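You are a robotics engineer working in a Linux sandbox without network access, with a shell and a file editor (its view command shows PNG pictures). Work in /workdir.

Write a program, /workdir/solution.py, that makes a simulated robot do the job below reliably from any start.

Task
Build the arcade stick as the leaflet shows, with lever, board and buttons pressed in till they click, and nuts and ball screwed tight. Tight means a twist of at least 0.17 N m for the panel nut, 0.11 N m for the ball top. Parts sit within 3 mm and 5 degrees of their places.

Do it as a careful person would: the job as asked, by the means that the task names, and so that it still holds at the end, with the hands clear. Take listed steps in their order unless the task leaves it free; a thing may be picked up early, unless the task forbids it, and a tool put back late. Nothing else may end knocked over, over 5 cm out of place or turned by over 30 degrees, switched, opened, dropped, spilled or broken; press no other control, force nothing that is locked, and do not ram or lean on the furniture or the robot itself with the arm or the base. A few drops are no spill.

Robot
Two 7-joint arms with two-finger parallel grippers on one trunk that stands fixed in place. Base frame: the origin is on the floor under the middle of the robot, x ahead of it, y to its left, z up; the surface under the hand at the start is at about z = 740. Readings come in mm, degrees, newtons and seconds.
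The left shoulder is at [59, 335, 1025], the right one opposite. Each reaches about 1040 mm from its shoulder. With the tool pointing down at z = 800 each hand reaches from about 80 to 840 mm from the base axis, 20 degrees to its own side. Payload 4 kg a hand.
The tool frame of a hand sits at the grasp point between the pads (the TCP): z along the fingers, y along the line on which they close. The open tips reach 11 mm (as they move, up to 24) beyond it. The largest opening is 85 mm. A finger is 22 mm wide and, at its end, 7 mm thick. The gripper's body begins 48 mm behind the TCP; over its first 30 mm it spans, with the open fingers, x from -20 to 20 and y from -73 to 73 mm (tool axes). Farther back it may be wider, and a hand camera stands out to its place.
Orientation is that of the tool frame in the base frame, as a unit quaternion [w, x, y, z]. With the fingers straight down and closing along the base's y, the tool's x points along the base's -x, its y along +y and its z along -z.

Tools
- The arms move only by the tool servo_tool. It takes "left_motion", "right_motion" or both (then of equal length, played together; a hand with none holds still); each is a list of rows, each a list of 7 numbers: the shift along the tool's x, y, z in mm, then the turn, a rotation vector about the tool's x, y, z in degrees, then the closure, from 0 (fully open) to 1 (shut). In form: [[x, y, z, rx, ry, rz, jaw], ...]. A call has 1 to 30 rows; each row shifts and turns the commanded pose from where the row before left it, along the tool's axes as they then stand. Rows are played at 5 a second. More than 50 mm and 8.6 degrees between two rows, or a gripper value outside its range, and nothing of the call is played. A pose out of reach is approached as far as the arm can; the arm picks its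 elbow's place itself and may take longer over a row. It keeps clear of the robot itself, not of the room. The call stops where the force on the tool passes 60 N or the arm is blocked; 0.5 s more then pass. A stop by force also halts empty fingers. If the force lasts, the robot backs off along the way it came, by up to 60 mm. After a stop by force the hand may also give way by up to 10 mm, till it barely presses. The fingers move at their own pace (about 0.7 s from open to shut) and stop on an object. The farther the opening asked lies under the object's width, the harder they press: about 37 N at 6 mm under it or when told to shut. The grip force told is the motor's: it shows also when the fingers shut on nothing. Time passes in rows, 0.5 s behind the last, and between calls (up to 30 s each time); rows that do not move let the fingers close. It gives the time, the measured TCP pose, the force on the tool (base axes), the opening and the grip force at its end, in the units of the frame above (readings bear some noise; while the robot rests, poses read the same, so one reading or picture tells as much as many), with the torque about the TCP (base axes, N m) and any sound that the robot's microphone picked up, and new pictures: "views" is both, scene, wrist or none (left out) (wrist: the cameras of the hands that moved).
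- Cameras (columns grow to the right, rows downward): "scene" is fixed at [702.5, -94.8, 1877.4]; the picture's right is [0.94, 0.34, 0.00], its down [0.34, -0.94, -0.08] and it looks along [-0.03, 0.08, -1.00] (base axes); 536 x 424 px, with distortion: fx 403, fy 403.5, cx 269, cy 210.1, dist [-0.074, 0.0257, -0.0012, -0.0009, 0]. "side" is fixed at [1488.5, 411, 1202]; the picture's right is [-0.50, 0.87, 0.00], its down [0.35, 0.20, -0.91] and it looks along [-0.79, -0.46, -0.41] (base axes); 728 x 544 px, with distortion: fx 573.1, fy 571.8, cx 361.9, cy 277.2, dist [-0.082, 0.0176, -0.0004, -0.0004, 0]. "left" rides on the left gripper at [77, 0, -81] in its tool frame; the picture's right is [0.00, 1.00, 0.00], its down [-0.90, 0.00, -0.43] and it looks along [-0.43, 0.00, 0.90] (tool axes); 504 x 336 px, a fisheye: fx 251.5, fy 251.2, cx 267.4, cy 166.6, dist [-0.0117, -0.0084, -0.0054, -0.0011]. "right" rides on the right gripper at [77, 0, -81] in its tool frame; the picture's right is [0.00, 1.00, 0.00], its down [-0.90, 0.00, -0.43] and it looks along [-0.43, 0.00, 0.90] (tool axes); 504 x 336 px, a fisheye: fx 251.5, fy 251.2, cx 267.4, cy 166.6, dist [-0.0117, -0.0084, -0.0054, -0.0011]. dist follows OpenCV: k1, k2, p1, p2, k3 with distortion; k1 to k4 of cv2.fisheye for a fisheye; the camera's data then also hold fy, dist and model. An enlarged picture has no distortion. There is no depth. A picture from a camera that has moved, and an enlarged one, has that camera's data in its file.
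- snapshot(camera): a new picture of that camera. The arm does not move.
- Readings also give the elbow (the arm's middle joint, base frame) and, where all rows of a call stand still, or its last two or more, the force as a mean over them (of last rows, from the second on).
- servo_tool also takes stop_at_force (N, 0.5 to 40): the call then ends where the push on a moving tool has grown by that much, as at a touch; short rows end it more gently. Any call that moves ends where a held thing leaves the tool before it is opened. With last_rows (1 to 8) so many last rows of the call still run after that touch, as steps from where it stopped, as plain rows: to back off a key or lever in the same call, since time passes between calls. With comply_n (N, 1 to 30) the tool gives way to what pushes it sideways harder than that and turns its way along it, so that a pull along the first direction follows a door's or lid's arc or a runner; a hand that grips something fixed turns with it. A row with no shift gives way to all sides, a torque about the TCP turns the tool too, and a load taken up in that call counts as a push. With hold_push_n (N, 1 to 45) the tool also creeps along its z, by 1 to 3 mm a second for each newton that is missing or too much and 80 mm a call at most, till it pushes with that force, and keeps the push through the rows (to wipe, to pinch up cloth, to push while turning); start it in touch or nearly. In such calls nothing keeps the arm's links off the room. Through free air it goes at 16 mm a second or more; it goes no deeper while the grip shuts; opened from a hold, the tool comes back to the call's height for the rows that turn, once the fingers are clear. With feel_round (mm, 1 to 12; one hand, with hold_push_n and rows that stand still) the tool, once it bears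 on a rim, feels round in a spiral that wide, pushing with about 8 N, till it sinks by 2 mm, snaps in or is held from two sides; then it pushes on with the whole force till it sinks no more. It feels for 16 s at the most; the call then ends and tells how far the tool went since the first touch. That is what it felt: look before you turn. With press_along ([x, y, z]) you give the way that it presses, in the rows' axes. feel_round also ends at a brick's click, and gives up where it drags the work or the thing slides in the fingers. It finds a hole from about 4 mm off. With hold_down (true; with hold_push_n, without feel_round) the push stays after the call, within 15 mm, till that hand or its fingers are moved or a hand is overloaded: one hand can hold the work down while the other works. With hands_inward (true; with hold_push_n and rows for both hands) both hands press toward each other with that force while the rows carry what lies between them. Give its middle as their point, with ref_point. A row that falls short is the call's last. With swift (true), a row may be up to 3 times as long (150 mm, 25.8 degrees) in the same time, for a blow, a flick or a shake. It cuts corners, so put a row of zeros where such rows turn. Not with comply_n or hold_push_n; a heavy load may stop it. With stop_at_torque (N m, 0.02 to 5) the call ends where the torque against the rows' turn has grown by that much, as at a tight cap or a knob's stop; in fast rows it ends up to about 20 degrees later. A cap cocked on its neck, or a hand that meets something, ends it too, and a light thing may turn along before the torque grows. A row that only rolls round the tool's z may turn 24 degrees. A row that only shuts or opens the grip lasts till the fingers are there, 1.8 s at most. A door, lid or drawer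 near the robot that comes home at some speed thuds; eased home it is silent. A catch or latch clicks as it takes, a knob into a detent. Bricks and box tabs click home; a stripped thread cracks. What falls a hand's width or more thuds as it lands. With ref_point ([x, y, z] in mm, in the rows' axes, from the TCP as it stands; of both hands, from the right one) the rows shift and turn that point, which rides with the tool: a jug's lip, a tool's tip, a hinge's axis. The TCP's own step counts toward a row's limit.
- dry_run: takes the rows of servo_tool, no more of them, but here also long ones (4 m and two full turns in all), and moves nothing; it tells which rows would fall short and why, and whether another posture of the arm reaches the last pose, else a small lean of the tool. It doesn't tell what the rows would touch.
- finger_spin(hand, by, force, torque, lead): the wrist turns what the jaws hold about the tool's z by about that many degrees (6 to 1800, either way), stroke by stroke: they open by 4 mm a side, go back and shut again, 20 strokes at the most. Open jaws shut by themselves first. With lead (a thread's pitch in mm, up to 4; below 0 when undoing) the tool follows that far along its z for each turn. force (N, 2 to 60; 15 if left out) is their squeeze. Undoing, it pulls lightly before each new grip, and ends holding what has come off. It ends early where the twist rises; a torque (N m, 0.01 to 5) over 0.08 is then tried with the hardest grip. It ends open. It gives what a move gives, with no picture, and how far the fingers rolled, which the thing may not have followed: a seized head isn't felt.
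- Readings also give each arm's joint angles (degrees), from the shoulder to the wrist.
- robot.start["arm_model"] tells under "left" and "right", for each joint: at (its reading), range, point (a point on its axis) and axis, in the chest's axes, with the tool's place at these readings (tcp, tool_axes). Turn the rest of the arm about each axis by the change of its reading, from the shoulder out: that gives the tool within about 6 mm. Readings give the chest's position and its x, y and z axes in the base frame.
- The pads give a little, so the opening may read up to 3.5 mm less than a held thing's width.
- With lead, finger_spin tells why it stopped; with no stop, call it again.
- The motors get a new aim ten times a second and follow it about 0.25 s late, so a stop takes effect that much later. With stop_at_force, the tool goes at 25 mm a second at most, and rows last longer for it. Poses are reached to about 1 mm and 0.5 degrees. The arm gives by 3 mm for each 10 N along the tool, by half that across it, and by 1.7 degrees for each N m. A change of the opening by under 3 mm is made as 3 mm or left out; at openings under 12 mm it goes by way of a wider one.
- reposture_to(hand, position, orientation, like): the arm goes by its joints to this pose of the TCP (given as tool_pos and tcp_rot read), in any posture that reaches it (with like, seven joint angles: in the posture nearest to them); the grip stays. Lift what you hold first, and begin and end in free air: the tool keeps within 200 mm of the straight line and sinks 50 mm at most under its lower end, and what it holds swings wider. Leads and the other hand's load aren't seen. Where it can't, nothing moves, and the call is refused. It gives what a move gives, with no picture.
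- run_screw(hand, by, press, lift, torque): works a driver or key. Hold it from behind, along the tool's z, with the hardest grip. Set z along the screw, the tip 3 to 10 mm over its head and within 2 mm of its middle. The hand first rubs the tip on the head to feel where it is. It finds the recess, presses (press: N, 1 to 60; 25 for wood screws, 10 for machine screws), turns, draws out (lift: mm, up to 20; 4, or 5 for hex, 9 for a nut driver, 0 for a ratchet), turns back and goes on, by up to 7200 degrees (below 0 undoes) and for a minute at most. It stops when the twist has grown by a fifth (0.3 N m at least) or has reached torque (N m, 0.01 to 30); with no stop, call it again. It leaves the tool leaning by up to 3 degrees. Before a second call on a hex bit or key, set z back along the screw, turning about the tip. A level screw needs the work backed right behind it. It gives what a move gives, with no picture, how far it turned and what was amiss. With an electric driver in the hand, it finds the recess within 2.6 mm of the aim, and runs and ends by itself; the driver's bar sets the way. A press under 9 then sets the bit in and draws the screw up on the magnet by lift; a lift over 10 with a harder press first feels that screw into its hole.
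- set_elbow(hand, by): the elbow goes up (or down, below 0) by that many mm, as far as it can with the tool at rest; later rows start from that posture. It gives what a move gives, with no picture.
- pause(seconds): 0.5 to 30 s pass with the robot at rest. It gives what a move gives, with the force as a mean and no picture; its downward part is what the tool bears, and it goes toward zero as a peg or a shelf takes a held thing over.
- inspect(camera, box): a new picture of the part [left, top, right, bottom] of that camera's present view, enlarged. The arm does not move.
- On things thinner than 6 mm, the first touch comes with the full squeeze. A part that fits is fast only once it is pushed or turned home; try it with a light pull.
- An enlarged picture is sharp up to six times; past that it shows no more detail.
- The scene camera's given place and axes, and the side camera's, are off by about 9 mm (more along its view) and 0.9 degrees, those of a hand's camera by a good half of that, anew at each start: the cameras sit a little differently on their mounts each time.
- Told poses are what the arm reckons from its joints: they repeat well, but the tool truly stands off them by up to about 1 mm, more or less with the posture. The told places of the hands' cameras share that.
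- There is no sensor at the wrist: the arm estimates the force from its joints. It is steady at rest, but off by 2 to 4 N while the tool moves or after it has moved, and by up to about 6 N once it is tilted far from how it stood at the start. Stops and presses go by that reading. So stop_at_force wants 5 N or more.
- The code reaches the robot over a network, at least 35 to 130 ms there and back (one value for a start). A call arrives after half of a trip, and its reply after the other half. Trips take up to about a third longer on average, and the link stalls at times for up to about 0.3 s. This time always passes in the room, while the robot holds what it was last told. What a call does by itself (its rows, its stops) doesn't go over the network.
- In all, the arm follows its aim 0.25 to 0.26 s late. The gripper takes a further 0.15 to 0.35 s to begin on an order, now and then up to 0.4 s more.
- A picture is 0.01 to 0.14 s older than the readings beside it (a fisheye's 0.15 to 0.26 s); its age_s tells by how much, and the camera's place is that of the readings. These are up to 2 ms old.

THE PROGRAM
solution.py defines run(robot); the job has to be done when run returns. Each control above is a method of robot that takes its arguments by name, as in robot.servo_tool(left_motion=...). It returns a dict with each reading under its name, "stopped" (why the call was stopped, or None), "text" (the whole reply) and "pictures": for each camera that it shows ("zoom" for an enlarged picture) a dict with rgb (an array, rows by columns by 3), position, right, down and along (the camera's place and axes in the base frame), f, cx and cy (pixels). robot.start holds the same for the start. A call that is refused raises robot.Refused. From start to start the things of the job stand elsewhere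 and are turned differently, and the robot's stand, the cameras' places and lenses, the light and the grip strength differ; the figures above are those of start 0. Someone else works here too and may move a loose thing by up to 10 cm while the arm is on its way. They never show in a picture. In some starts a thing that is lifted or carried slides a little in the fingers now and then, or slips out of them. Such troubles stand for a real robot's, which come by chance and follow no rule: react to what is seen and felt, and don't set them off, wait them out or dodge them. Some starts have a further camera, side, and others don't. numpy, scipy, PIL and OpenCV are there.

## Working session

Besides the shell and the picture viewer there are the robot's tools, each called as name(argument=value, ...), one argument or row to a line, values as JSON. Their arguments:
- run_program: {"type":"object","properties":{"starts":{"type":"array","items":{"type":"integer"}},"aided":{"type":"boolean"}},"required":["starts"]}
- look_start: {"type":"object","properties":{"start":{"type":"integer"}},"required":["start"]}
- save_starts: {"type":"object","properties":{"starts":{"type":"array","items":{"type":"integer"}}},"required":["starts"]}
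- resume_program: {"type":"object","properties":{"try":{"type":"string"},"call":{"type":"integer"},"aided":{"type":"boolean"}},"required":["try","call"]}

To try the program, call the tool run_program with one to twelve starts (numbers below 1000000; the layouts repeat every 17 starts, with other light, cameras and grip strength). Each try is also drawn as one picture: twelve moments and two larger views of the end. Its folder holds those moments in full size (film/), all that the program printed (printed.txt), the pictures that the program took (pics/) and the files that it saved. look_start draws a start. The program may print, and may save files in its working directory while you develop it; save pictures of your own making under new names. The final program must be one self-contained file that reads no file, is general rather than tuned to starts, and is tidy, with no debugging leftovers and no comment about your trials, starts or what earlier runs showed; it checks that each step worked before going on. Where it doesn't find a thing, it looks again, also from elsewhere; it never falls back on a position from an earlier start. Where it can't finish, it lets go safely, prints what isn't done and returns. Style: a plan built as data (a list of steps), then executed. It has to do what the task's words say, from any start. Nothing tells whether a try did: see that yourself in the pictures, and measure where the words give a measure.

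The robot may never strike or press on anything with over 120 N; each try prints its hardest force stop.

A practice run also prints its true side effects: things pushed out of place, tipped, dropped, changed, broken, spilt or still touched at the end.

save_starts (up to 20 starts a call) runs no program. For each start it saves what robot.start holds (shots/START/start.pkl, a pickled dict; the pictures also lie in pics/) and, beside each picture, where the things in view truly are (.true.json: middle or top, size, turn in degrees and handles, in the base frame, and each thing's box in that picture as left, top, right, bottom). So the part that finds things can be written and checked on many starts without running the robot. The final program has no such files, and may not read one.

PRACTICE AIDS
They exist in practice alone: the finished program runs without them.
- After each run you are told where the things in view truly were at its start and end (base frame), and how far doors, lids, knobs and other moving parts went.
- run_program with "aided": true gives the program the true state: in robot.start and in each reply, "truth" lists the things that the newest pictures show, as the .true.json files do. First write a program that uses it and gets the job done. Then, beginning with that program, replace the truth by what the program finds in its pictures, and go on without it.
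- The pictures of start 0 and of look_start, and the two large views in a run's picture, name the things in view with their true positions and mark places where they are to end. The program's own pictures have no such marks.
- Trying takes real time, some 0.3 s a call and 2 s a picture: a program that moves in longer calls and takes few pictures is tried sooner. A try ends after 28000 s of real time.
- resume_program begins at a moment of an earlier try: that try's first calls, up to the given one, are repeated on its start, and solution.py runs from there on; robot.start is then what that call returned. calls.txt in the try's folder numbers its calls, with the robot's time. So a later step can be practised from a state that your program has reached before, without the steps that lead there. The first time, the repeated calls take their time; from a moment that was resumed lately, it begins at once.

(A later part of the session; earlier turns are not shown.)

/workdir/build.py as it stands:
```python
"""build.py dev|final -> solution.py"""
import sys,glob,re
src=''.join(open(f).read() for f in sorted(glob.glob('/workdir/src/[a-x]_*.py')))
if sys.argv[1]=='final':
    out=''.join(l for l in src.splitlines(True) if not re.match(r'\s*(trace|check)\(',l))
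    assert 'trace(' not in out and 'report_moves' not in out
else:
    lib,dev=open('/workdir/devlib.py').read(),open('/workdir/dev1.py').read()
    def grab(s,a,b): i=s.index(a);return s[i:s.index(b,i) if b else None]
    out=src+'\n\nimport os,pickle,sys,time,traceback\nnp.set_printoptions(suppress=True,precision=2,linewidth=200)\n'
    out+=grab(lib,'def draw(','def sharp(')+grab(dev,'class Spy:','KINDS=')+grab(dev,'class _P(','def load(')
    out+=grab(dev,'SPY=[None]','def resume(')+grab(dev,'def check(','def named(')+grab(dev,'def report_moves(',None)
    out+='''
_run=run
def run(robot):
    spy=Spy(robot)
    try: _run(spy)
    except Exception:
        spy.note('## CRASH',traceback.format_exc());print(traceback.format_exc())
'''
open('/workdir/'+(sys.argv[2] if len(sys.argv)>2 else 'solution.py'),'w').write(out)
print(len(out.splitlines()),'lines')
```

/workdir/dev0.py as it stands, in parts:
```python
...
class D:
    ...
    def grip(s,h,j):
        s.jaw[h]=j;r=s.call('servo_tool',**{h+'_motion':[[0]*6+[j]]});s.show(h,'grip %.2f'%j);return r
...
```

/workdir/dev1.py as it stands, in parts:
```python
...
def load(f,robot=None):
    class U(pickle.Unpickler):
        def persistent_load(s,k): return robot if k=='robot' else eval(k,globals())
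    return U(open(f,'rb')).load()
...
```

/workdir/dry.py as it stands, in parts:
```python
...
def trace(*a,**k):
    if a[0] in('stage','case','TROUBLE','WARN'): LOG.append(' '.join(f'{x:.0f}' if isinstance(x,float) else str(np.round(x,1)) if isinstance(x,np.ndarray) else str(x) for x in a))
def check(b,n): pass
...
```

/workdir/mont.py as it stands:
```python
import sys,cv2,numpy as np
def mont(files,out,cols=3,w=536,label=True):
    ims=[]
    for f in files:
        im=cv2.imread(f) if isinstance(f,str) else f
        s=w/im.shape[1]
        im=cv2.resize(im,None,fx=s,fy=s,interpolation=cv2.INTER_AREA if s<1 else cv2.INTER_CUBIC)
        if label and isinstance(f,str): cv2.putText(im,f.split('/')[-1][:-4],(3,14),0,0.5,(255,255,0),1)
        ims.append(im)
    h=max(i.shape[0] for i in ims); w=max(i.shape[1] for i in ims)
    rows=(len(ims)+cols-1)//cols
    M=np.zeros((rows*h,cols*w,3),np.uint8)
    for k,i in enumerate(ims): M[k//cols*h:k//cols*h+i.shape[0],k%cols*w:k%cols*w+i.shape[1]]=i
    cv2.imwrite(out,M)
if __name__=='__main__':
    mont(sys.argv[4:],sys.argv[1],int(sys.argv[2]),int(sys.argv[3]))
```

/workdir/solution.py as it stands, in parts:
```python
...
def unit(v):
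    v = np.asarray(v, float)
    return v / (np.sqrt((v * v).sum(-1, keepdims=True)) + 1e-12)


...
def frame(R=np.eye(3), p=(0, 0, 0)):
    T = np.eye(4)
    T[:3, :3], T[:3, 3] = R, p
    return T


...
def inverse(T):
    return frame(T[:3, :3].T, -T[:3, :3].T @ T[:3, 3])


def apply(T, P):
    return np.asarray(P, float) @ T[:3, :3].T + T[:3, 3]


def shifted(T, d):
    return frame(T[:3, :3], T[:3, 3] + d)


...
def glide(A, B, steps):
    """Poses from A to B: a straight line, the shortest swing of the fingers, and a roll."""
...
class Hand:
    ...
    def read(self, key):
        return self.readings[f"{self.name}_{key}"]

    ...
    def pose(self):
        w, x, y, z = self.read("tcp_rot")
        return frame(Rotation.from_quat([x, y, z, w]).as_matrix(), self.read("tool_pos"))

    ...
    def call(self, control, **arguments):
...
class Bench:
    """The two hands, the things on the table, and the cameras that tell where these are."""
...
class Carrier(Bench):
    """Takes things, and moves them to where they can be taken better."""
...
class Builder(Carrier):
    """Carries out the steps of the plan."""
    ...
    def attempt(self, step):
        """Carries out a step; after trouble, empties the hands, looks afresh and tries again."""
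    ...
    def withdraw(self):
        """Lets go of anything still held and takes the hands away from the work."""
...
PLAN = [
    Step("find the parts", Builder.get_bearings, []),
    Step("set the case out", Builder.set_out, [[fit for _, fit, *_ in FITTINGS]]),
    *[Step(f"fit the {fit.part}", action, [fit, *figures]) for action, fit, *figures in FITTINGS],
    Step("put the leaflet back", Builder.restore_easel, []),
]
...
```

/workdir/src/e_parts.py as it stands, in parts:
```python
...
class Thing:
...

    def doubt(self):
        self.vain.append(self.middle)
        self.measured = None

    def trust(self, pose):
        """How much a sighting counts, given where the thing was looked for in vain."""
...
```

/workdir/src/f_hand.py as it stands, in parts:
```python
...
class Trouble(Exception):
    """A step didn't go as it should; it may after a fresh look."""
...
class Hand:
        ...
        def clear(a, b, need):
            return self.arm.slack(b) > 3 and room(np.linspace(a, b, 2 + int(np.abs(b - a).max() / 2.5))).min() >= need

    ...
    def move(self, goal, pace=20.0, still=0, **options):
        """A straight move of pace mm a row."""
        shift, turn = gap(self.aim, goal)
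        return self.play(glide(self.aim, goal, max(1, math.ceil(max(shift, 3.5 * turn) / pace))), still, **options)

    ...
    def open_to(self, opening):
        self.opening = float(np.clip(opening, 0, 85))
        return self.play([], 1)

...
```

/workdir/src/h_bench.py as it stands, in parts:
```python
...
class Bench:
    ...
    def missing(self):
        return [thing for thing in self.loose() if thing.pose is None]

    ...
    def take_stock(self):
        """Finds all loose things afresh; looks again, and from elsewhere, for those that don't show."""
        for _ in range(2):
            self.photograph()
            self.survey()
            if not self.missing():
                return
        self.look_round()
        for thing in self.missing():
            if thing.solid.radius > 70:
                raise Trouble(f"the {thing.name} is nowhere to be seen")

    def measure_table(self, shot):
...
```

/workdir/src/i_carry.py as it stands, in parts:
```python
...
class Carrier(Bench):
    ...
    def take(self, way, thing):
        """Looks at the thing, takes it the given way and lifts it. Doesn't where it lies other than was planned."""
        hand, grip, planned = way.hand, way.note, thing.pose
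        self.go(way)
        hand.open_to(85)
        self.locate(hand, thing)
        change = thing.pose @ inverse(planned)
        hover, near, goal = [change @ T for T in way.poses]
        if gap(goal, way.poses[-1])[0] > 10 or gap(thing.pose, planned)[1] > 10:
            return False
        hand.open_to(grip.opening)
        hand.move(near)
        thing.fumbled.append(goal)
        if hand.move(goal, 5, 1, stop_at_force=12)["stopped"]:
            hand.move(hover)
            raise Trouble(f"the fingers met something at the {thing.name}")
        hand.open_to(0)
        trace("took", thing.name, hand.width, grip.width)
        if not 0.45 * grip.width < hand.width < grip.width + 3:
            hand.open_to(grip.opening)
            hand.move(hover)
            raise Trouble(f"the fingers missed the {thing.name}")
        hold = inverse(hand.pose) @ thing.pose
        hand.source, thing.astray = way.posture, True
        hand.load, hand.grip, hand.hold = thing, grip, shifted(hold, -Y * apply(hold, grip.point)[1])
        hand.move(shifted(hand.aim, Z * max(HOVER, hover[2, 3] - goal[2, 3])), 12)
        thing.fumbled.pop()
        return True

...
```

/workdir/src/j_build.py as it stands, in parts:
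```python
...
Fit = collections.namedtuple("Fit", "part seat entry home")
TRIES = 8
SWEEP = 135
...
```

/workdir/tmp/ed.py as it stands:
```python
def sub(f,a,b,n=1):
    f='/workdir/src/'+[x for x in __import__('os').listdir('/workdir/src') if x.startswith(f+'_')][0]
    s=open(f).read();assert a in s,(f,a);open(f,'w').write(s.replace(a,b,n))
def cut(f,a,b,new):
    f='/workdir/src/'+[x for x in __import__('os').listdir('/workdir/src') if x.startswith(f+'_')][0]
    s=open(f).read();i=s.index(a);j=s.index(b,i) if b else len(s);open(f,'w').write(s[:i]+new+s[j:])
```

View /workdir/tmp/m1.png

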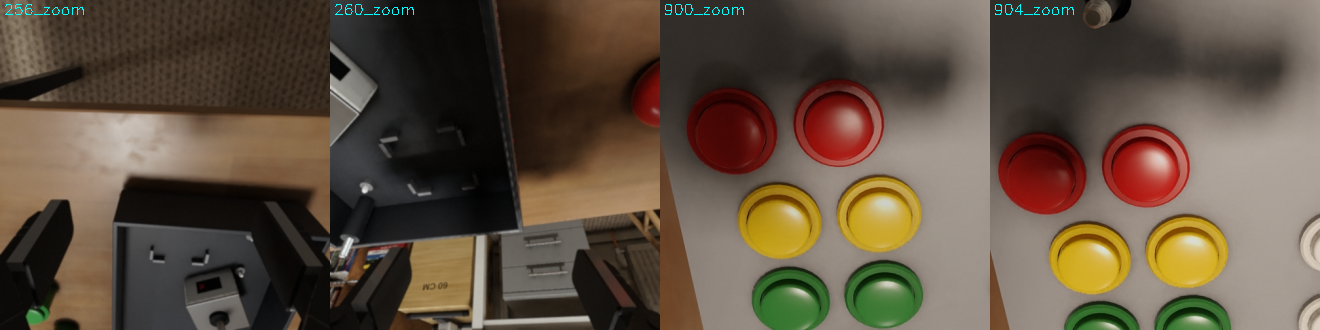

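```bash
cd /workdir && cat > tmp/e1.py <<'E'
from ed import *
sub('e','''    def doubt(self):
        self.vain.append(self.middle)
        self.measured = None
''','''    def doubt(self):
        self.measured = None
        if self.solid.radius < 70:
            self.vain.append(self.middle)
''')
sub('i','''            hand.open_to(grip.opening)
            hand.move(hover)
            raise Trouble(f"the fingers missed''','''            hand.open_to(grip.opening)
            hand.move(hover)
            thing.doubt()
            raise Trouble(f"the fingers missed''')
sub('h','''        for thing in self.missing():
            if thing.solid.radius > 70:
                raise Trouble(f"the {thing.name} is nowhere''','''        for thing in self.missing():
            thing.vain.clear()
            if thing.solid.radius > 70:
                raise Trouble(f"the {thing.name} is nowhere''')
sub('j','TRIES = 8','TRIES = 12')
E
cd tmp && python3 e1.py; cd ..; for f in runs/0*/log.txt; do grep -B3 "TROUBLE.*slipped" $f | grep -v '^--' | cut -c1-190 | sed "s|^|$(echo $f | cut -d/ -f2 | sed s/_start/:/) |"; done | grep -v "## \(took\|locate\)" | head -80
```

```text
041:35 173 t362.2 servo_tool right=6r[46.8,-0.0,-52.0,0.0,0.0,0.0]j1.00 -> r [971.0,-229.8,847.2] F[-0.5,-1.3,2.1] M[-0.15,0.5,0.03] w41.8 g0.0 STOP stopped in row 6 (right hand): the held thing le
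041:35 174 t363.6 servo_tool right=4r[0.0,0.0,0.0,0.0,0.0,0.0]j1.00 -> r [970.7,-229.9,847.3] F[0.0,-0.9,1.5] M[-0.18,0.35,-0.02] w0.0 g30.7  
041:35 ## TROUBLE fit the lever the lever has slipped out of the fingers
041:45 173 t372.6 servo_tool left=6r[0.0,0.0,-70.0,0.0,0.0,0.0]j1.00 -> l [684.0,29.8,853.6] F[-1.0,-0.4,-2.5] M[0.0,-0.12,0.05] w52.1 g43.5  
041:45 174 t374.3 reposture_to position=[636.0, 289.5, 904.4] -> l [693.5,110.1,872.4] F[0.5,2.0,1.8] M[-0.28,-0.16,-0.07] w41.7 g0.1 q[19,58,0,45,0,76,-66] dq31.8 STOP stopped (left hand): the hel
041:45 175 t375.7 servo_tool left=4r[0.0,0.0,0.0,0.0,0.0,0.0]j1.00 -> l [692.2,105.6,870.4] F[0.8,1.1,2.0] M[-0.23,0.1,0.03] w0.0 g33.2  
041:45 ## TROUBLE fit the lever the lever has slipped out of the fingers
045:45 150 t322.3 servo_tool left=6r[-32.9,-0.0,-61.8,0.0,0.0,0.0]j1.00 -> l [410.0,381.7,841.2] F[-1.9,-0.7,-1.0] M[-0.09,-0.25,0.06] w20.7 g1.7 STOP stopped in row 6 (left hand): the held thing l
045:45 151 t323.7 servo_tool left=4r[0.0,0.0,0.0,0.0,0.0,0.0]j1.00 -> l [410.1,381.7,841.2] F[-1.8,-0.8,-1.1] M[-0.08,-0.23,0.05] w0.0 g24.6  
045:45 ## TROUBLE fit the lever the lever has slipped out of the fingers
045:45 309 t573.1 servo_tool left=6r[0.0,0.0,-70.0,0.0,0.0,0.0]j1.00 -> l [547.2,89.9,838.0] F[1.1,1.5,0.5] M[-0.24,0.04,0.11] w0.0 g34.1 STOP stopped in row 6 (left hand): the held thing left the 
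045:45 310 t574.5 servo_tool left=4r[0.0,0.0,0.0,0.0,0.0,0.0]j1.00 -> l [547.2,89.9,837.9] F[1.1,1.5,0.7] M[-0.26,0.06,0.12] w0.0 g34.5  
045:45 ## TROUBLE fit the nut the nut has slipped out of the fingers
045:45 693 t1509.8 reposture_to position=[545.1, -39.8, 888.6] -> l [545.8,-39.5,888.1] F[-0.9,0.0,-0.5] M[-0.06,-0.13,0.04] w27.7 g7.9 q[12,39,-36,102,60,21,139] dq0.7  
045:45 694 t1512.9 reposture_to position=[468.8, 45.4, 801.2] -> l [489.9,50.3,804.3] F[-1.0,1.0,0.9] M[-0.2,-0.26,0.11] w0.0 g25.5 q[19,46,-20,89,14,49,141] dq6.7 STOP stopped (left hand): the hel
045:45 695 t1514.3 servo_tool left=4r[0.0,0.0,0.0,0.0,0.0,0.0]j1.00 -> l [490.0,50.3,804.2] F[-0.9,1.1,1.1] M[-0.24,-0.24,0.13] w0.0 g26.1  
045:45 ## TROUBLE fit the small button the small button has slipped out of the fingers
050:103 118 t277.6 servo_tool right=6r[0.0,0.0,-70.0,0.0,0.0,0.0]j1.00 -> r [477.2,158.1,835.0] F[1.1,1.0,-0.1] M[-0.08,0.11,-0.07] w0.0 g29.3 STOP stopped in row 6 (right hand): the held thing left
050:103 119 t279.1 servo_tool right=4r[0.0,0.0,0.0,0.0,0.0,0.0]j1.00 -> r [477.1,157.9,834.7] F[1.0,1.1,-0.5] M[-0.11,0.12,-0.09] w0.0 g28.8  
050:103 ## TROUBLE set the case out the nut has slipped out of the fingers 
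050:103 234 t487.4 servo_tool left=6r[0.0,0.0,-70.0,0.0,0.0,0.0]j1.00 -> l [369.8,-149.3,854.2] F[0.2,-1.5,-0.1] M[0.13,0.02,0.1] w41.6 g0.0 STOP stopped in row 6 (left hand): the held thing left th
050:103 235 t488.9 servo_tool left=4r[0.0,0.0,0.0,0.0,0.0,0.0]j1.00 -> l [369.8,-149.3,854.5] F[0.0,-1.6,-1.0] M[0.22,0.09,0.06] w0.0 g26.4  
050:103 ## TROUBLE fit the lever the lever has slipped out of the fingers 
053:106 215 t457.7 reposture_to position=[792.9, 32.7, 806.8] -> l [793.0,32.4,806.9] F[2.1,-2.2,-0.4] M[0.39,0.11,-0.15] w34.0 g38.3 q[13,62,0,60,-43,36,76] dq0.9  
053:106 216 t461.4 reposture_to position=[592.7, -6.1, 928.7] -> l [600.6,-4.2,921.2] F[2.3,-1.3,-0.5] M[0.21,0.12,-0.29] w18.9 g1.4 q[3,51,-9,76,-55,64,130] dq1.7 STOP stopped (left hand): the held
053:106 217 t462.8 servo_tool left=4r[0.0,0.0,0.0,0.0,0.0,0.0]j1.00 -> l [600.8,-4.2,921.2] F[2.2,-1.2,-0.4] M[0.2,0.11,-0.29] w0.0 g31.2  
053:106 ## TROUBLE fit the board the board has slipped out of the fingers 
054:109 360 t1089.9 servo_tool left=6r[0.0,0.0,-70.0,0.0,0.0,0.0]j1.00 -> l [506.9,-15.1,836.9] F[-1.2,0.8,-2.1] M[-0.2,-0.01,0.0] w22.1 g0.1 STOP stopped in row 5 (left hand): the held thing left t
054:109 361 t1091.3 servo_tool left=4r[0.0,0.0,0.0,0.0,0.0,0.0]j1.00 -> l [506.9,-15.1,837.0] F[-0.8,1.5,-2.2] M[-0.26,0.06,-0.02] w0.0 g30.6  
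054:109 ## TROUBLE fit the red button the red button has slipped out of the fingers 
054:109 643 t1592.0 servo_tool left=6r[-32.9,-0.0,-61.8,0.0,0.0,0.0]j1.00 -> l [377.3,77.8,840.0] F[0.9,0.8,-1.3] M[-0.2,0.45,-0.04] w0.0 g30.6 STOP stopped in row 6 (left hand): the held thing left
054:109 644 t1593.4 servo_tool left=4r[0.0,0.0,0.0,0.0,0.0,0.0]j1.00 -> l [377.3,77.7,840.0] F[0.0,1.2,-1.5] M[-0.26,0.36,0.06] w0.0 g30.5  
054:109 ## TROUBLE fit the small button the small button has slipped out of the fingers 
054:110 222 t492.8 servo_tool left=6r[28.5,-0.0,-63.9,0.0,0.0,0.0]j1.00 -> l [767.5,-39.2,834.2] F[3.1,0.1,-1.1] M[0.09,0.33,-0.13] w4.8 g1.4 STOP stopped in row 6 (left hand): the held thing left t
054:110 223 t494.2 servo_tool left=4r[0.0,0.0,0.0,0.0,0.0,0.0]j1.00 -> l [767.5,-39.2,834.0] F[3.5,-2.2,-0.8] M[0.35,0.27,0.14] w0.0 g28.5  
054:110 ## TROUBLE fit the board the board has slipped out of the fingers 
054:110 330 t678.1 servo_tool left=6r[0.0,0.0,-70.0,0.0,0.0,0.0]j1.00 -> l [296.6,155.7,815.0] F[0.5,1.0,-2.2] M[-0.17,-0.03,0.05] w0.0 g27.2 STOP stopped in row 5 (left hand): the held thing left t
054:110 331 t679.5 servo_tool left=4r[0.0,0.0,0.0,0.0,0.0,0.0]j1.00 -> l [296.7,155.6,814.7] F[0.4,0.9,-2.2] M[-0.16,-0.03,0.04] w0.0 g27.4  
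054:110 ## TROUBLE fit the nut the nut has slipped out of the fingers 
054:114 317 t798.2 servo_tool right=6r[0.0,0.0,-70.0,0.0,0.0,0.0]j1.00 -> r [462.1,-221.1,830.0] F[-1.0,-0.3,0.0] M[-0.03,-0.02,0.1] w0.0 g27.9 STOP stopped in row 6 (right hand): the held thing lef
054:114 318 t799.6 servo_tool right=4r[0.0,0.0,0.0,0.0,0.0,0.0]j1.00 -> r [462.3,-221.1,829.8] F[-1.1,-0.1,0.9] M[-0.07,-0.09,0.07] w0.0 g28.3  
054:114 ## TROUBLE fit the nut the nut has slipped out of the fingers 
054:114 343 t833.0 servo_tool right=6r[0.0,0.0,-70.0,0.0,0.0,0.0]j1.00 -> r [463.4,-220.9,832.7] F[-0.3,-2.3,-0.8] M[0.15,-0.04,-0.08] w0.0 g28.8 STOP stopped in row 6 (right hand): the held thing l
054:114 344 t834.3 servo_tool right=4r[0.0,0.0,0.0,0.0,0.0,0.0]j1.00 -> r [463.4,-220.9,832.5] F[0.0,-1.6,-0.3] M[0.05,0.04,-0.06] w0.0 g28.5  
054:114 ## TROUBLE fit the nut the nut has slipped out of the fingers 
```

```bash
cd /workdir && cat > tmp/inject.py <<'E'

# ---- dev only: drop things on purpose to test the recovery
def _start(): return int(re.findall(r'start(\d+)',os.getcwd())[-1])
CFG=__CFG__
def _drop(b,hand,shift,rows):
    t=hand.load;trace('DROP',t.name,hand.pose[:3,3],apply(inverse(b.case.pose),hand.pose[:3,3]))
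    if rows:
        P=glide(hand.aim,shifted(hand.aim,shift),rows);st=[inverse(a)@c for a,c in zip([hand.aim]+P,P)]
        R=[[*S[:3,3].tolist(),0,0,0,1.0 if i<rows-5 else max(0,1-(hand.grip.width+8)/85)] for i,S in enumerate(st)]
        hand.call('servo_tool',**{hand.name+'_motion':R});hand.aim=P[-1]
    else: hand.open_to(hand.grip.width+8)
    hand.open_to(0)
_take=Carrier.take
def take(b,way,thing):
    r=_take(b,way,thing)
    q=DROPS.get(thing.name)
    if r and q and q[0][0] in('lift','move'):
        m=q.pop(0);h=way.hand
        _drop(b,h,unit((b.case.middle-h.pose[:3,3])*(1,1,0))*m[1] if m[0]=='move' else 0,6*(m[0]=='move'))
    return r
Carrier.take=take
_ls=Bench.locate_seat
def locate_seat(b,hand,point):
    q=hand.load and DROPS.get(hand.load.name)
    if q and q[0][0]=='case':
        m=q.pop(0);P=apply(b.case.pose,(*m[1],0))
        hand.move(frame(hand.aim[:3,:3],(*P[:2],hand.aim[2,3])));_drop(b,hand,0,0)
    return _ls(b,hand,point)
Bench.locate_seat=locate_seat
DROPS={}
_run0=_run
def _run(robot):
    if _start() not in CFG: return _run0(robot)
    steps,drops=CFG[_start()];DROPS.update(drops);b=Builder(robot)
    globals()['TRIES']=7
    for i in steps:
        try: b.attempt(PLAN[i]);check(b,f's{i+1}');print('done',PLAN[i].what)
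        except Defeat as e:
            print('DEFEAT',PLAN[i].what,e);trace('DEFEAT',e);b.withdraw()
            if i<5: break
    b.withdraw()
E
cat > tmp/mk.py <<'E'
import sys,subprocess
subprocess.run('python3 /workdir/build.py dev',shell=True)
open('/workdir/solution.py','a').write(open('/workdir/tmp/inject.py').read().replace('__CFG__',open('/workdir/tmp/cfg.txt').read()))
E
cat > tmp/cfg.txt <<'E'
{124:([0,1,2,3,4,7,9,17,18,19],{'red button':[('case',(-40,35))],'yellow button':[('move',110)],'sleeve':[('lift',),('case',(-40,30))],'dust cover':[('lift',),('move',110),('case',(-60,45))],'ball':[('lift',),('lift',),('move',100)]})}
E
python3 tmp/mk.py; OMP_NUM_THREADS=1 OPENBLAS_NUM_THREADS=1 timeout 560 python3 dry.py "[1,5,11]"
```

```text
2347 lines
5 ok cpu12 calls504 small blue slide:case lever lever board green small ball
1 ok cpu16 calls509 blue small slide:case slide:leaflet lever lever board small small ball slide:leaflet
11 ok cpu10 calls470 small slide:case lever lever board small
```

run_program(
  starts=[124,130,137],
)

```text
start 124: the program ran to its end; ended at 2224 s after 1389 calls; force stops 0; side effects: as ball on the floor; picture: runs/065_start124/film.png
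truly, at the start (base frame, mm): arcade stick case middle [670.0, -5.0, 773.0], turned 180.0 degrees; top panel middle [977.0, 36.0, 754.0], turned -179.0 degrees; shaft sleeve middle [280.0, -192.0, 760.0], turned -78.0 degrees; dust cover middle [365.0, -109.0, 746.0], turned 126.0 degrees; lever unit middle [975.0, -155.0, 766.0], turned -25.0 degrees; encoder board middle [849.0, -128.0, 746.0], turned -126.0 degrees; arcade button middle [393.0, -200.0, 757.0], turned -39.0 degrees; arcade button middle [444.0, 62.0, 757.0], turned -163.0 degrees; arcade button middle [355.0, 177.0, 757.0], turned 85.0 degrees; arcade button middle [648.0, 159.0, 757.0], turned 100.0 degrees; arcade button middle [360.0, 62.0, 757.0], turned -140.0 degrees; arcade button middle [449.0, -100.0, 757.0], turned 117.0 degrees; arcade button middle [645.0, -153.0, 757.0], turned -12.0 degrees; arcade button middle [336.0, -34.0, 757.0], turned -112.0 degrees; small button middle [502.0, 158.0, 753.0], turned -171.0 degrees; small button middle [481.0, -39.0, 753.0], turned 48.0 degrees
truly, at the end (base frame, mm): arcade stick case middle [560.0, 97.0, 773.0], turned 173.0 degrees; top panel middle [561.0, 97.0, 792.0], turned 173.0 degrees; shaft sleeve middle [254.0, -224.0, 746.0], turned 121.0 degrees; dust cover middle [644.0, 111.0, 800.0], turned 150.0 degrees; lever unit middle [644.0, 111.0, 792.0], turned 173.0 degrees; encoder board middle [624.0, 47.0, 760.0], turned 173.0 degrees; arcade button middle [393.0, -200.0, 757.0], turned -39.0 degrees; arcade button middle [587.0, 151.0, 785.0], turned 5.0 degrees; arcade button middle [547.0, 143.0, 785.0], turned 77.0 degrees; arcade button middle [695.0, 215.0, 756.0], turned 143.0 degrees; arcade button middle [360.0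, 62.0, 757.0], turned -140.0 degrees; arcade button middle [449.0, -100.0, 757.0], turned 117.0 degrees; arcade button middle [645.0, -153.0, 757.0], turned -12.0 degrees; arcade button middle [336.0, -34.0, 757.0], turned -112.0 degrees; small button middle [280.0, 121.0, 757.0], turned 0.0 degrees; small button middle [285.0, -115.0, 757.0], turned 31.0 degrees
done find the parts
set the case out: the yellow button has slipped out of the fingers
done set the case out
done fit the lever
done fit the board
done fit the panel
fit the red button: the red button has slipped out of the fingers
done fit the red button
done fit the yellow button
fit the sleeve: the sleeve has slipped out of the fingers
fit the sleeve: no arm gets a good hold of the sleeve
fit the sleeve: no arm gets a good hold of the sleeve
fit the sleeve: no arm gets a good hold of the sleeve
fit the sleeve: no arm gets a good hold of the sleeve
fit the sleeve: no arm gets a good hold of the sleeve
fit the sleeve: no arm gets a good hold of the sleeve
DEFEAT fit the sleeve it went wrong 7 times
fit the dust cover: the dust cover has slipped out of the fingers
fit the dust cover: the dust cover has slipped out of the fingers
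fit the dust cover: the dust cover has slipped out of the fingers
done fit the dust cover
fit the ball: the ball has slipped out of the fingers
fit the ball: the ball is nowhere to be seen
fit the ball: the ball is nowhere to be seen
fit the ball: the ball is nowhere to be seen
fit the ball: the ball is nowhere to be seen
fit the ball: the ball is nowhere to be seen
fit the ball: the ball is nowhere to be seen
DEFEAT fit the ball it went wrong 7 times

start 130: the program ran to its end; ended at 1615 s after 713 calls; force stops 0; side effects: none; picture: runs/065_start130/film.png
truly, at the start (base frame, mm): arcade stick case middle [708.0, 97.0, 773.0], turned -77.0 degrees; top panel middle [1013.0, 147.0, 754.0], turned -152.0 degrees; shaft sleeve middle [439.0, -189.0, 760.0], turned -68.0 degrees; dust cover middle [387.0, 206.0, 746.0], turned -82.0 degrees; lever unit middle [1028.0, -59.0, 766.0], turned -163.0 degrees; encoder board middle [890.0, -39.0, 746.0], turned 87.0 degrees; arcade button middle [367.0, -156.0, 757.0], turned 178.0 degrees; arcade button middle [417.0, 63.0, 757.0], turned -13.0 degrees; arcade button middle [397.0, -39.0, 757.0], turned 117.0 degrees; arcade button middle [656.0, 348.0, 757.0], turned 162.0 degrees; arcade button middle [476.0, 255.0, 757.0], turned 5.0 degrees; arcade button middle [491.0, 180.0, 757.0], turned 150.0 degrees; arcade button middle [304.0, -48.0, 757.0], turned -93.0 degrees; arcade button middle [409.0, 266.0, 757.0], turned 10.0 degrees; small button middle [543.0, -51.0, 753.0], turned -47.0 degrees; small button middle [542.0, 30.0, 753.0], turned -61.0 degrees
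truly, at the end (base frame, mm): arcade stick case middle [649.0, 264.0, 773.0], turned -94.0 degrees; top panel middle [649.0, 265.0, 792.0], turned -94.0 degrees; shaft sleeve middle [439.0, -189.0, 760.0], turned -68.0 degrees; dust cover middle [387.0, 206.0, 746.0], turned -82.0 degrees; lever unit middle [630.0, 348.0, 792.0], turned 86.0 degrees; encoder board middle [695.0, 332.0, 760.0], turned 86.0 degrees; arcade button middle [633.0, 286.0, 785.0], turned 172.0 degrees; arcade button middle [593.0, 289.0, 785.0], turned 43.0 degrees; arcade button middle [644.0, 246.0, 785.0], turned -158.0 degrees; arcade button middle [604.0, 249.0, 785.0], turned 96.0 degrees; arcade button middle [601.0, 210.0, 785.0], turned -28.0 degrees; arcade button middle [641.0, 207.0, 785.0], turned 113.0 degrees; arcade button middle [304.0, -48.0, 757.0], turned -93.0 degrees; arcade button middle [591.0, 167.0, 785.0], turned 3.0 degrees; small button middle [543.0, -51.0, 753.0], turned -47.0 degrees; small button middle [542.0, 30.0, 753.0], turned -61.0 degrees
fit the lever: the lever has slipped out of the fingers
fit the panel: the panel does not lie true on the case
Stopped at 'fit the blue button': the blue button does not click.
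Not done: fit the blue button (2 of them), fit the small button (2 of them), fit the sleeve, fit the dust cover, fit the ball, put the leaflet back

start 137: the program ran to its end; ended at 2436 s after 1084 calls; force stops 0; side effects: none; picture: runs/065_start137/film.png
truly, at the start (base frame, mm): arcade stick case middle [670.0, 95.0, 773.0], turned 180.0 degrees; top panel middle [964.0, 155.0, 754.0], turned -163.0 degrees; shaft sleeve middle [228.0, 108.0, 760.0], turned -24.0 degrees; dust cover middle [567.0, 303.0, 746.0], turned -116.0 degrees; lever unit middle [965.0, -228.0, 766.0], turned -14.0 degrees; encoder board middle [754.0, -62.0, 746.0], turned 43.0 degrees; arcade button middle [444.0, 313.0, 757.0], turned 88.0 degrees; arcade button middle [443.0, -62.0, 757.0], turned 68.0 degrees; arcade button middle [385.0, 138.0, 757.0], turned 80.0 degrees; arcade button middle [466.0, 82.0, 757.0], turned -145.0 degrees; arcade button middle [376.0, 254.0, 757.0], turned 67.0 degrees; arcade button middle [613.0, -86.0, 757.0], turned 97.0 degrees; arcade button middle [239.0, -41.0, 757.0], turned 171.0 degrees; arcade button middle [307.0, 27.0, 757.0], turned 31.0 degrees; small button middle [371.0, -13.0, 753.0], turned -159.0 degrees; small button middle [574.0, -38.0, 753.0], turned -180.0 degrees
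truly, at the end (base frame, mm): arcade stick case middle [585.0, 156.0, 773.0], turned -175.0 degrees; top panel middle [586.0, 157.0, 792.0], turned -175.0 degrees; shaft sleeve middle [665.0, 187.0, 805.0], turned -49.0 degrees; dust cover middle [665.0, 187.0, 800.0], turned -141.0 degrees; lever unit middle [665.0, 187.0, 792.0], turned -175.0 degrees; encoder board middle [659.0, 120.0, 760.0], turned -175.0 degrees; arcade button middle [601.0, 215.0, 785.0], turned 94.0 degrees; arcade button middle [604.0, 175.0, 785.0], turned 124.0 degrees; arcade button middle [563.0, 199.0, 785.0], turned 114.0 degrees; arcade button middle [566.0, 159.0, 785.0], turned -108.0 degrees; arcade button middle [524.0, 195.0, 785.0], turned 69.0 degrees; arcade button middle [527.0, 156.0, 785.0], turned 72.0 degrees; arcade button middle [488.0, 159.0, 785.0], turned -122.0 degrees; arcade button middle [485.0, 199.0, 785.0], turned 68.0 degrees; small button middle [533.0, 96.0, 785.0], turned -84.0 degrees; small button middle [572.0, 99.0, 785.0], turned -167.0 degrees
fit the lever: the lever has slipped out of the fingers
fit the lever: the lever has shifted in the fingers
All steps are done.
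```

```bash
cd /workdir && cp tmp/solution_final_a.py solution.py; grep "^##" runs/065_start130/log.txt | cut -c1-150 | awk '/checkpoint s2/,/checkpoint s6/' | grep -v "## \(seat\|load\)" | head -70; echo ...; grep "^##" runs/065_start130/log.txt | cut -c1-150 | grep "pressed\|leaned\|built\|felt" | tail -22
```

```text
## checkpoint s2 115
## stage lever right 52 [ 0.8  0.25 -0.54] [ 0.42 0.73 -0.54] [393.  351.89 766. ]
## locate lever 0.85 [-3.03 1.33 0. ] 0.08 v005
## took lever 52.10 52
## TROUBLE fit the lever the lever has slipped out of the fingers 
## survey []  case>179@[651, 266, 773]u lever>16@[1045, -51, 766]l yellow button>75@[460, 0, 756]u
## stage lever right 61.28 [ 0.89 0.27 -0.37] [ 0.46 0.8 -0.37] [331.89 338.  766. ]
## locate lever 0.81 [-3.91 -0.08 0. ] 0.56 v006
## took lever 59.90 61.28
## stage lever left 52 [-0.41 -0.23 -0.88] [-0.44 -0.76 -0.47] [460. -90. 740.]
## locate lever 0.79 [-0.19 0.86 0. ] 0.14 v008
## took lever 52.10 52
## locate lever 0.72 [-0.29 -0.5  0. ] 1.05 v010
## took lever 52.40 52
## locate case 0.84 [-3.86 -3.48 0.22] 1.35 v011
## down 2.80 [0.71 0.35]
## touch [0.08 0.17 0.3 ]
## pressed [-3.8 1.1 25.8] [ 0.28 -0.03 -1.2 ] ['snap']
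## checkpoint s3 220
## stage board right 46.44 [ 0.6  0.3 -0.74] [ 0.58 0.33 -0.74] [640.  0. 740.]
## locate board 0.91 [-2.54 -0.02 0. ] 0.33 v014
## took board 34.80 46.44
## locate board 0.86 [6.51 0.82 0. ] 19.75 v016
## locate board 0.85 [-0.11 -0.16 0. ] 0.02 v017
## took board 34.00 34
## locate case 0.75 [1.41 0.41 0.32] 0.49 v018
## down 1.40 [0.53 0.4 ]
## touch [ 0.78 -0.23 0.21]
## pressed [-5.8 0.1 36.1] [ 0.28 -0.13 -0.99] ['snap']
## checkpoint s4 283
## locate case 0.75 [ 1.19 0.42 -0.06] 0.34 v021
## locate panel 0.93 [-5.41 -1.72 2.82] 0.75 v022
## took panel 9.70 10
## down 3.81 [0.4 0.12]
## laid 0.90 20.83 v024
## locate panel 0.92 [-1.11 -2.59 3.4 ] 0.02 v025
## took panel 9.70 10
## TROUBLE fit the panel the panel does not lie true on the case 
## survey [] 
## locate case 0.74 [-1.45 -2.94 0.1 ] 0.79 v028
## locate panel 0.93 [-5.64 -1.68 2.55] 0.86 v029
## took panel 9.70 10
## down 1.58 [-0.26 0.6 ]
## laid 0.93 8.81 v031
## locate case 0.86 [0.28 1.52 2.36] 0.10 v032
## checkpoint s5 369
## locate nut 0.90 [-0.96 -0.36 0. ] 0.00 v033
## took nut 24.30 25.60
## locate case 0.75 [-4.8 -5.73 -4.44] 0.18 v034
## down 11.74 [ 0.34 -0.04]
## felt 5.36 [-1.06 5.96]
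## spun 930.00  []
## spun 900.00  []
## spun 325.00 the twist at the wrist rose to the torque asked for []
## checkpoint s6 399
...
## pressed [-3.8 1.1 25.8] [ 0.28 -0.03 -1.2 ] ['snap']
## pressed [-5.8 0.1 36.1] [ 0.28 -0.13 -0.99] ['snap']
## felt 5.36 [-1.06 5.96]
## felt 5.41 [-2.41 0.84]
## pressed [-4.4 0.8 32.6] [ 0.98 0.52 -0.53] ['snap']
## pressed [-4.2 0.1 24.1] [ 0.16 -0.55 -0.73] ['snap']
## felt 2.89 [-1.41 -1. ]
## pressed [-10.5  0.2 31.1] [-2.06 -0.75 -0.93] ['snap']
## pressed [-4.1 1.3 27.3] [ 0.18 -0.08 -0.73] ['snap']
## pressed [-5.2 1.9 30.1] [ 0.02 0.49 -0.83] ['snap']
## pressed [-5.5 1. 30.5] [ 0.19 0.12 -0.63] ['snap']
## pressed [-2.8 1.4 48.1] [-0.32 0.45 -1.13] []
## leaned [-1.3 0.8 44.9] [-0.22 0.45 -1.13] []
## built blue button 0.55 [ 0.09 -0.13 11.28] [] v070
## pressed [-5.1 -0.8 50.7] [-0.99 -0.71 -1.23] []
## leaned [-3. -1.2 45.4] [-0.99 -0.71 -1.23] []
## built blue button 0.59 [ 0.24 -0.42 -2.12] [] v072
## pressed [-5.7 2.8 48.6] [-0.97 0.64 -1.23] []
## leaned [-3.4 2. 44.7] [-0.97 0.64 -1.23] []
## built blue button 0.54 [ 0.13 -0.18 11.12] [] v074
```

```bash
cd /workdir && awk '/checkpoint s13/,0' runs/065_start130/log.txt | cut -c1-200 | grep -v "inspect\|reposture" | sed -n 8,60p
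```

```text
632 t1459.9 servo_tool left=1r[0.0,0.0,0.0,0.0,0.0,0.0]j1.00 -> l [408.4,265.8,785.4] F[0.1,1.5,0.1] M[-0.11,-0.05,0.14] w33.2 g40.7  
## took blue button 33.20 34
633 t1461.7 servo_tool left=6r[0.0,0.0,-70.0,0.0,0.0,0.0]j1.00 -> l [408.5,265.6,856.1] F[0.6,2.1,-1.5] M[-0.21,0.14,-0.05] w33.2 g40.8  
635 t1465.0 servo_tool left=1r[0.0,0.0,0.0,0.0,0.0,0.0]j1.00 -> l [578.1,155.6,887.2] F[-1.6,2.1,-0.6] M[-0.21,-0.19,0.05] w33.2 g41.4  
636 t1466.0 servo_tool left=1r[0.0,0.0,0.0,0.0,0.0,0.0]j1.00 -> l [578.1,155.6,887.1] F[-1.4,1.9,-0.6] M[-0.17,-0.16,0.05] w33.2 g41.2  
637 tNone snapshot camera=left pic114
## locate case 0.90 [ 1.16 -0.45 2.37] 0.37 v066
638 t1475.9 servo_tool left=1r[0.0,0.0,0.0,0.0,0.0,0.0]j1.00 cpu9.1 -> l [578.1,155.6,887.1] F[-1.4,2.0,-0.3] M[-0.19,-0.16,0.05] w33.2 g41.7  
## seat 0.81 [-0.11 -0.37 -2.37] [650.4 264.56] -94.55 v067
640 t1477.5 servo_tool left=1r[0.0,0.0,0.0,0.0,0.0,0.0]j1.00 cpu0.8 -> l [578.1,155.6,887.1] F[-1.4,2.1,-0.5] M[-0.22,-0.15,0.05] w33.2 g41.6  
## load blue button 0.86 -0.05 [-0.1 -0.18 -0. ] [-0.11 -0.59 -0. ] v068
642 t1478.6 servo_tool left=2r[20.9,2.3,17.1,0.1,0.6,-0.4]j1.00 -> l [592.2,171.2,869.7] F[-0.2,2.1,0.7] M[-0.2,-0.05,0.22] w33.2 g41.2  
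643 t1479.8 servo_tool left=3r[-0.3,0.0,24.0,0.0,0.0,0.0]j1.00 -> l [592.1,171.3,845.6] F[0.1,2.0,-1.0] M[-0.23,0.04,0.17] w33.2 g42.0  
644 t1481.9 servo_tool left=8r[-0.2,0.0,19.8,0.0,0.0,0.0]j1.00 stop_at_force=7 -> l [591.3,171.4,826.0] F[-3.4,0.5,1.7] M[-0.22,0.12,0.1] w33.2 g41.7  
## down 12.20 [-0.63 -0.24]
645 t1482.7 servo_tool left=1r[0.0,0.0,0.0,0.0,0.0,0.0]j1.00 -> l [591.3,171.4,826.0] F[-3.2,0.6,1.8] M[-0.24,0.12,0.1] w33.2 g41.4  
646 t1483.8 servo_tool left=1r[0.0,0.0,0.0,0.0,0.0,0.0]j0.44 -> l [592.0,172.1,826.2] F[0.2,0.9,0.9] M[0.12,0.1,0.07] w47.5 g0.1  
647 t1484.8 servo_tool left=2r[0.1,-0.2,-18.5,0.0,0.0,0.0]j0.44 -> l [591.5,172.1,844.9] F[-0.3,1.5,-0.8] M[-0.07,0.07,0.06] w47.5 g0.1  
648 t1486.1 servo_tool left=1r[0.0,0.0,0.0,0.0,0.0,0.0]j1.00 -> l [591.4,172.1,844.8] F[-0.2,1.4,-0.7] M[-0.06,0.09,0.07] w0.0 g33.8  
649 t1487.2 servo_tool left=3r[0.0,0.0,0.0,0.0,0.0,0.0]j1.00 -> l [591.4,172.1,844.8] F[-0.1,1.3,-0.5] M[-0.05,0.1,0.07] w0.0 g33.2  
650 t1489.4 servo_tool left=8r[-0.2,0.0,20.2,0.0,0.0,0.0]j1.00 stop_at_force=7 -> l [592.0,172.2,825.1] F[0.7,1.1,1.2] M[-0.17,-0.01,0.18] w0.0 g33.9  
## touch [ 0.28 0.55 -1.23]
651 t1491.1 servo_tool left=6r[-0.3,0.2,5.0,0.0,0.0,0.0]j1.00 -> l [591.9,172.2,825.0] F[-2.1,2.0,9.2] M[-0.18,0.15,0.18] w0.0 g33.5  
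652 t1492.9 servo_tool left=6r[-0.5,-0.4,5.0,0.0,0.0,0.0]j1.00 -> l [591.7,172.2,825.0] F[-4.5,4.0,17.4] M[-0.18,0.27,0.18] w0.0 g31.7  
653 t1494.6 servo_tool left=6r[-0.3,-1.1,5.0,0.0,0.0,0.0]j1.00 -> l [591.6,172.2,825.1] F[-6.2,5.0,26.7] M[-0.26,0.33,0.24] w0.0 g32.1  
654 t1496.4 servo_tool left=6r[-0.4,-1.6,5.0,0.0,0.0,0.0]j1.00 -> l [591.5,172.3,825.1] F[-7.8,4.2,34.3] M[-0.28,0.4,0.3] w0.0 g31.9  
655 t1497.9 servo_tool left=5r[-0.8,-1.7,4.6,0.0,0.0,0.0]j1.00 -> l [591.3,172.2,825.0] F[-7.0,4.8,39.5] M[-0.26,0.39,0.32] w0.0 g32.2  
656 t1499.5 servo_tool left=5r[-0.4,-1.6,3.0,0.0,0.0,0.0]j1.00 -> l [591.4,172.0,825.2] F[-5.1,4.5,44.5] M[-0.15,0.42,-0.01] w0.0 g32.3  
657 t1500.8 servo_tool left=4r[-0.1,-1.3,1.5,0.0,0.0,0.0]j1.00 -> l [591.5,172.0,825.2] F[-4.2,4.3,45.8] M[-0.16,0.38,-0.06] w0.0 g31.9  
658 t1502.2 servo_tool left=4r[-0.1,-1.1,1.5,0.0,0.0,0.0]j1.00 -> l [591.4,172.1,825.2] F[-2.9,2.7,47.6] M[-0.22,0.33,-0.06] w0.0 g32.0  
## pressed [-2.8 1.4 48.1] [-0.32 0.45 -1.13] []
659 t1505.7 servo_tool left=15r[0.0,0.0,0.0,0.0,0.0,0.0]j1.00 hold_push_n=45 -> l [591.5,172.1,825.2] F[-1.4,2.1,44.4] M[-0.21,0.32,-0.09] w0.0 g31.5  
## leaned [-1.3 0.8 44.9] [-0.22 0.45 -1.13] []
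660 t1508.2 servo_tool left=10r[0.0,0.0,0.0,0.0,0.0,0.0]j1.00 hold_push_n=1 -> l [583.9,174.8,825.2] F[2.4,-0.8,1.8] M[0.16,0.1,0.08] w0.0 g34.2  
661 t1509.4 servo_tool left=3r[2.0,8.2,-11.1,-0.0,0.1,0.1]j1.00 -> l [590.7,172.0,835.5] F[-0.4,0.2,0.2] M[-0.02,0.0,-0.07] w0.0 g33.5  
662 t1511.1 servo_tool left=6r[0.8,-0.1,-70.0,0.0,0.0,0.0]j1.00 -> l [591.1,171.1,906.2] F[-1.2,1.0,-1.2] M[-0.03,-0.06,-0.08] w0.0 g33.2  
663 t1512.7 servo_tool left=1r[0.0,0.0,0.0,0.0,0.0,0.0]j0.00 -> l [591.2,171.2,906.2] F[-1.5,1.0,-1.1] M[-0.01,-0.09,-0.09] w85.3 g0.0  
664 t1513.4 servo_tool left=1r[0.0,0.0,0.0,0.0,0.0,0.0]j0.00 -> l [591.1,171.2,906.1] F[-1.2,1.0,-1.0] M[-0.02,-0.05,-0.09] w85.3 g0.1  
665 tNone snapshot camera=left pic117
## locate case 0.88 [-0.42 0.48 2.87] 0.07 v069
666 t1522.8 servo_tool left=1r[0.0,0.0,0.0,0.0,0.0,0.0]j0.00 cpu8.6 -> l [591.1,171.2,906.1] F[-1.2,1.1,-1.2] M[-0.04,-0.05,-0.08] w85.3 g0.1  
## built blue button 0.55 [ 0.09 -0.13 11.28] [] v070
668 t1525.1 servo_tool left=7r[-0.6,-0.7,61.8,0.0,0.0,0.0]j0.00 -> l [590.3,171.5,844.2] F[-1.6,1.2,0.1] M[-0.05,-0.17,0.1] w85.3 g0.0  
669 t1527.6 servo_tool left=1r[0.0,0.0,0.0,0.0,0.0,0.0]j1.00 -> l [590.2,171.6,844.4] F[-1.4,1.1,-0.1] M[-0.04,-0.14,0.1] w0.0 g24.1  
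670 t1528.7 servo_tool left=3r[0.0,0.0,0.0,0.0,0.0,0.0]j1.00 -> l [590.2,171.6,844.4] F[-1.4,1.0,-0.1] M[-0.02,-0.15,0.1] w0.0 g24.1  
671 t1530.8 servo_tool left=8r[-0.2,0.0,20.2,0.0,0.0,0.0]j1.00 stop_at_force=7 -> l [590.7,171.3,825.3] F[1.3,-0.2,3.1] M[0.06,-0.1,0.27] w0.0 g24.0  
## touch [-0.49 -0.91 -1.03]
672 t1532.6 servo_tool left=6r[0.6,0.7,5.0,0.0,0.0,0.0]j1.00 -> l [590.7,171.3,825.3] F[-3.2,0.0,11.5] M[0.1,0.0,0.29] w0.0 g32.5  
673 t1534.3 servo_tool left=6r[-0.0,-0.3,5.0,0.0,0.0,0.0]j1.00 -> l [590.7,171.3,825.2] F[-6.0,1.1,19.7] M[0.12,0.08,0.25] w0.0 g31.9  
674 t1536.1 servo_tool left=6r[-0.2,-1.0,5.0,0.0,0.0,0.0]j1.00 -> l [590.7,171.4,825.2] F[-7.1,1.6,27.2] M[0.09,0.14,0.25] w0.0 g31.5  
675 t1537.8 servo_tool left=6r[-0.3,-1.3,5.0,0.0,0.0,0.0]j1.00 -> l [590.6,171.4,825.1] F[-9.1,2.2,36.6] M[0.1,0.18,0.23] w0.0 g31.7  
676 t1539.4 servo_tool left=5r[-0.4,-1.7,4.0,0.0,0.0,0.0]j1.00 -> l [590.5,171.4,825.1] F[-8.8,2.1,41.8] M[0.05,0.19,0.23] w0.0 g31.8  
677 t1540.9 servo_tool left=5r[-0.3,-1.6,2.4,0.0,0.0,0.0]j1.00 -> l [590.3,171.4,825.1] F[-7.9,2.0,44.3] M[0.04,0.27,0.36] w0.0 g31.6  
```

```bash
cd /workdir && python3 mont.py tmp/m1.png 4 400 runs/065_start130/v067.jpg runs/065_start130/v070.jpg runs/065_start130/v072.jpg runs/065_start130/v074.jpg; grep -h "## laid" runs/06*/log.txt | awk '{printf "%s ", $4}'
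```

```text
5.42 4.75 7.03 4.95 6.56 4.68 5.50 6.33 5.85 6.50 20.83 8.81 5.49 
```

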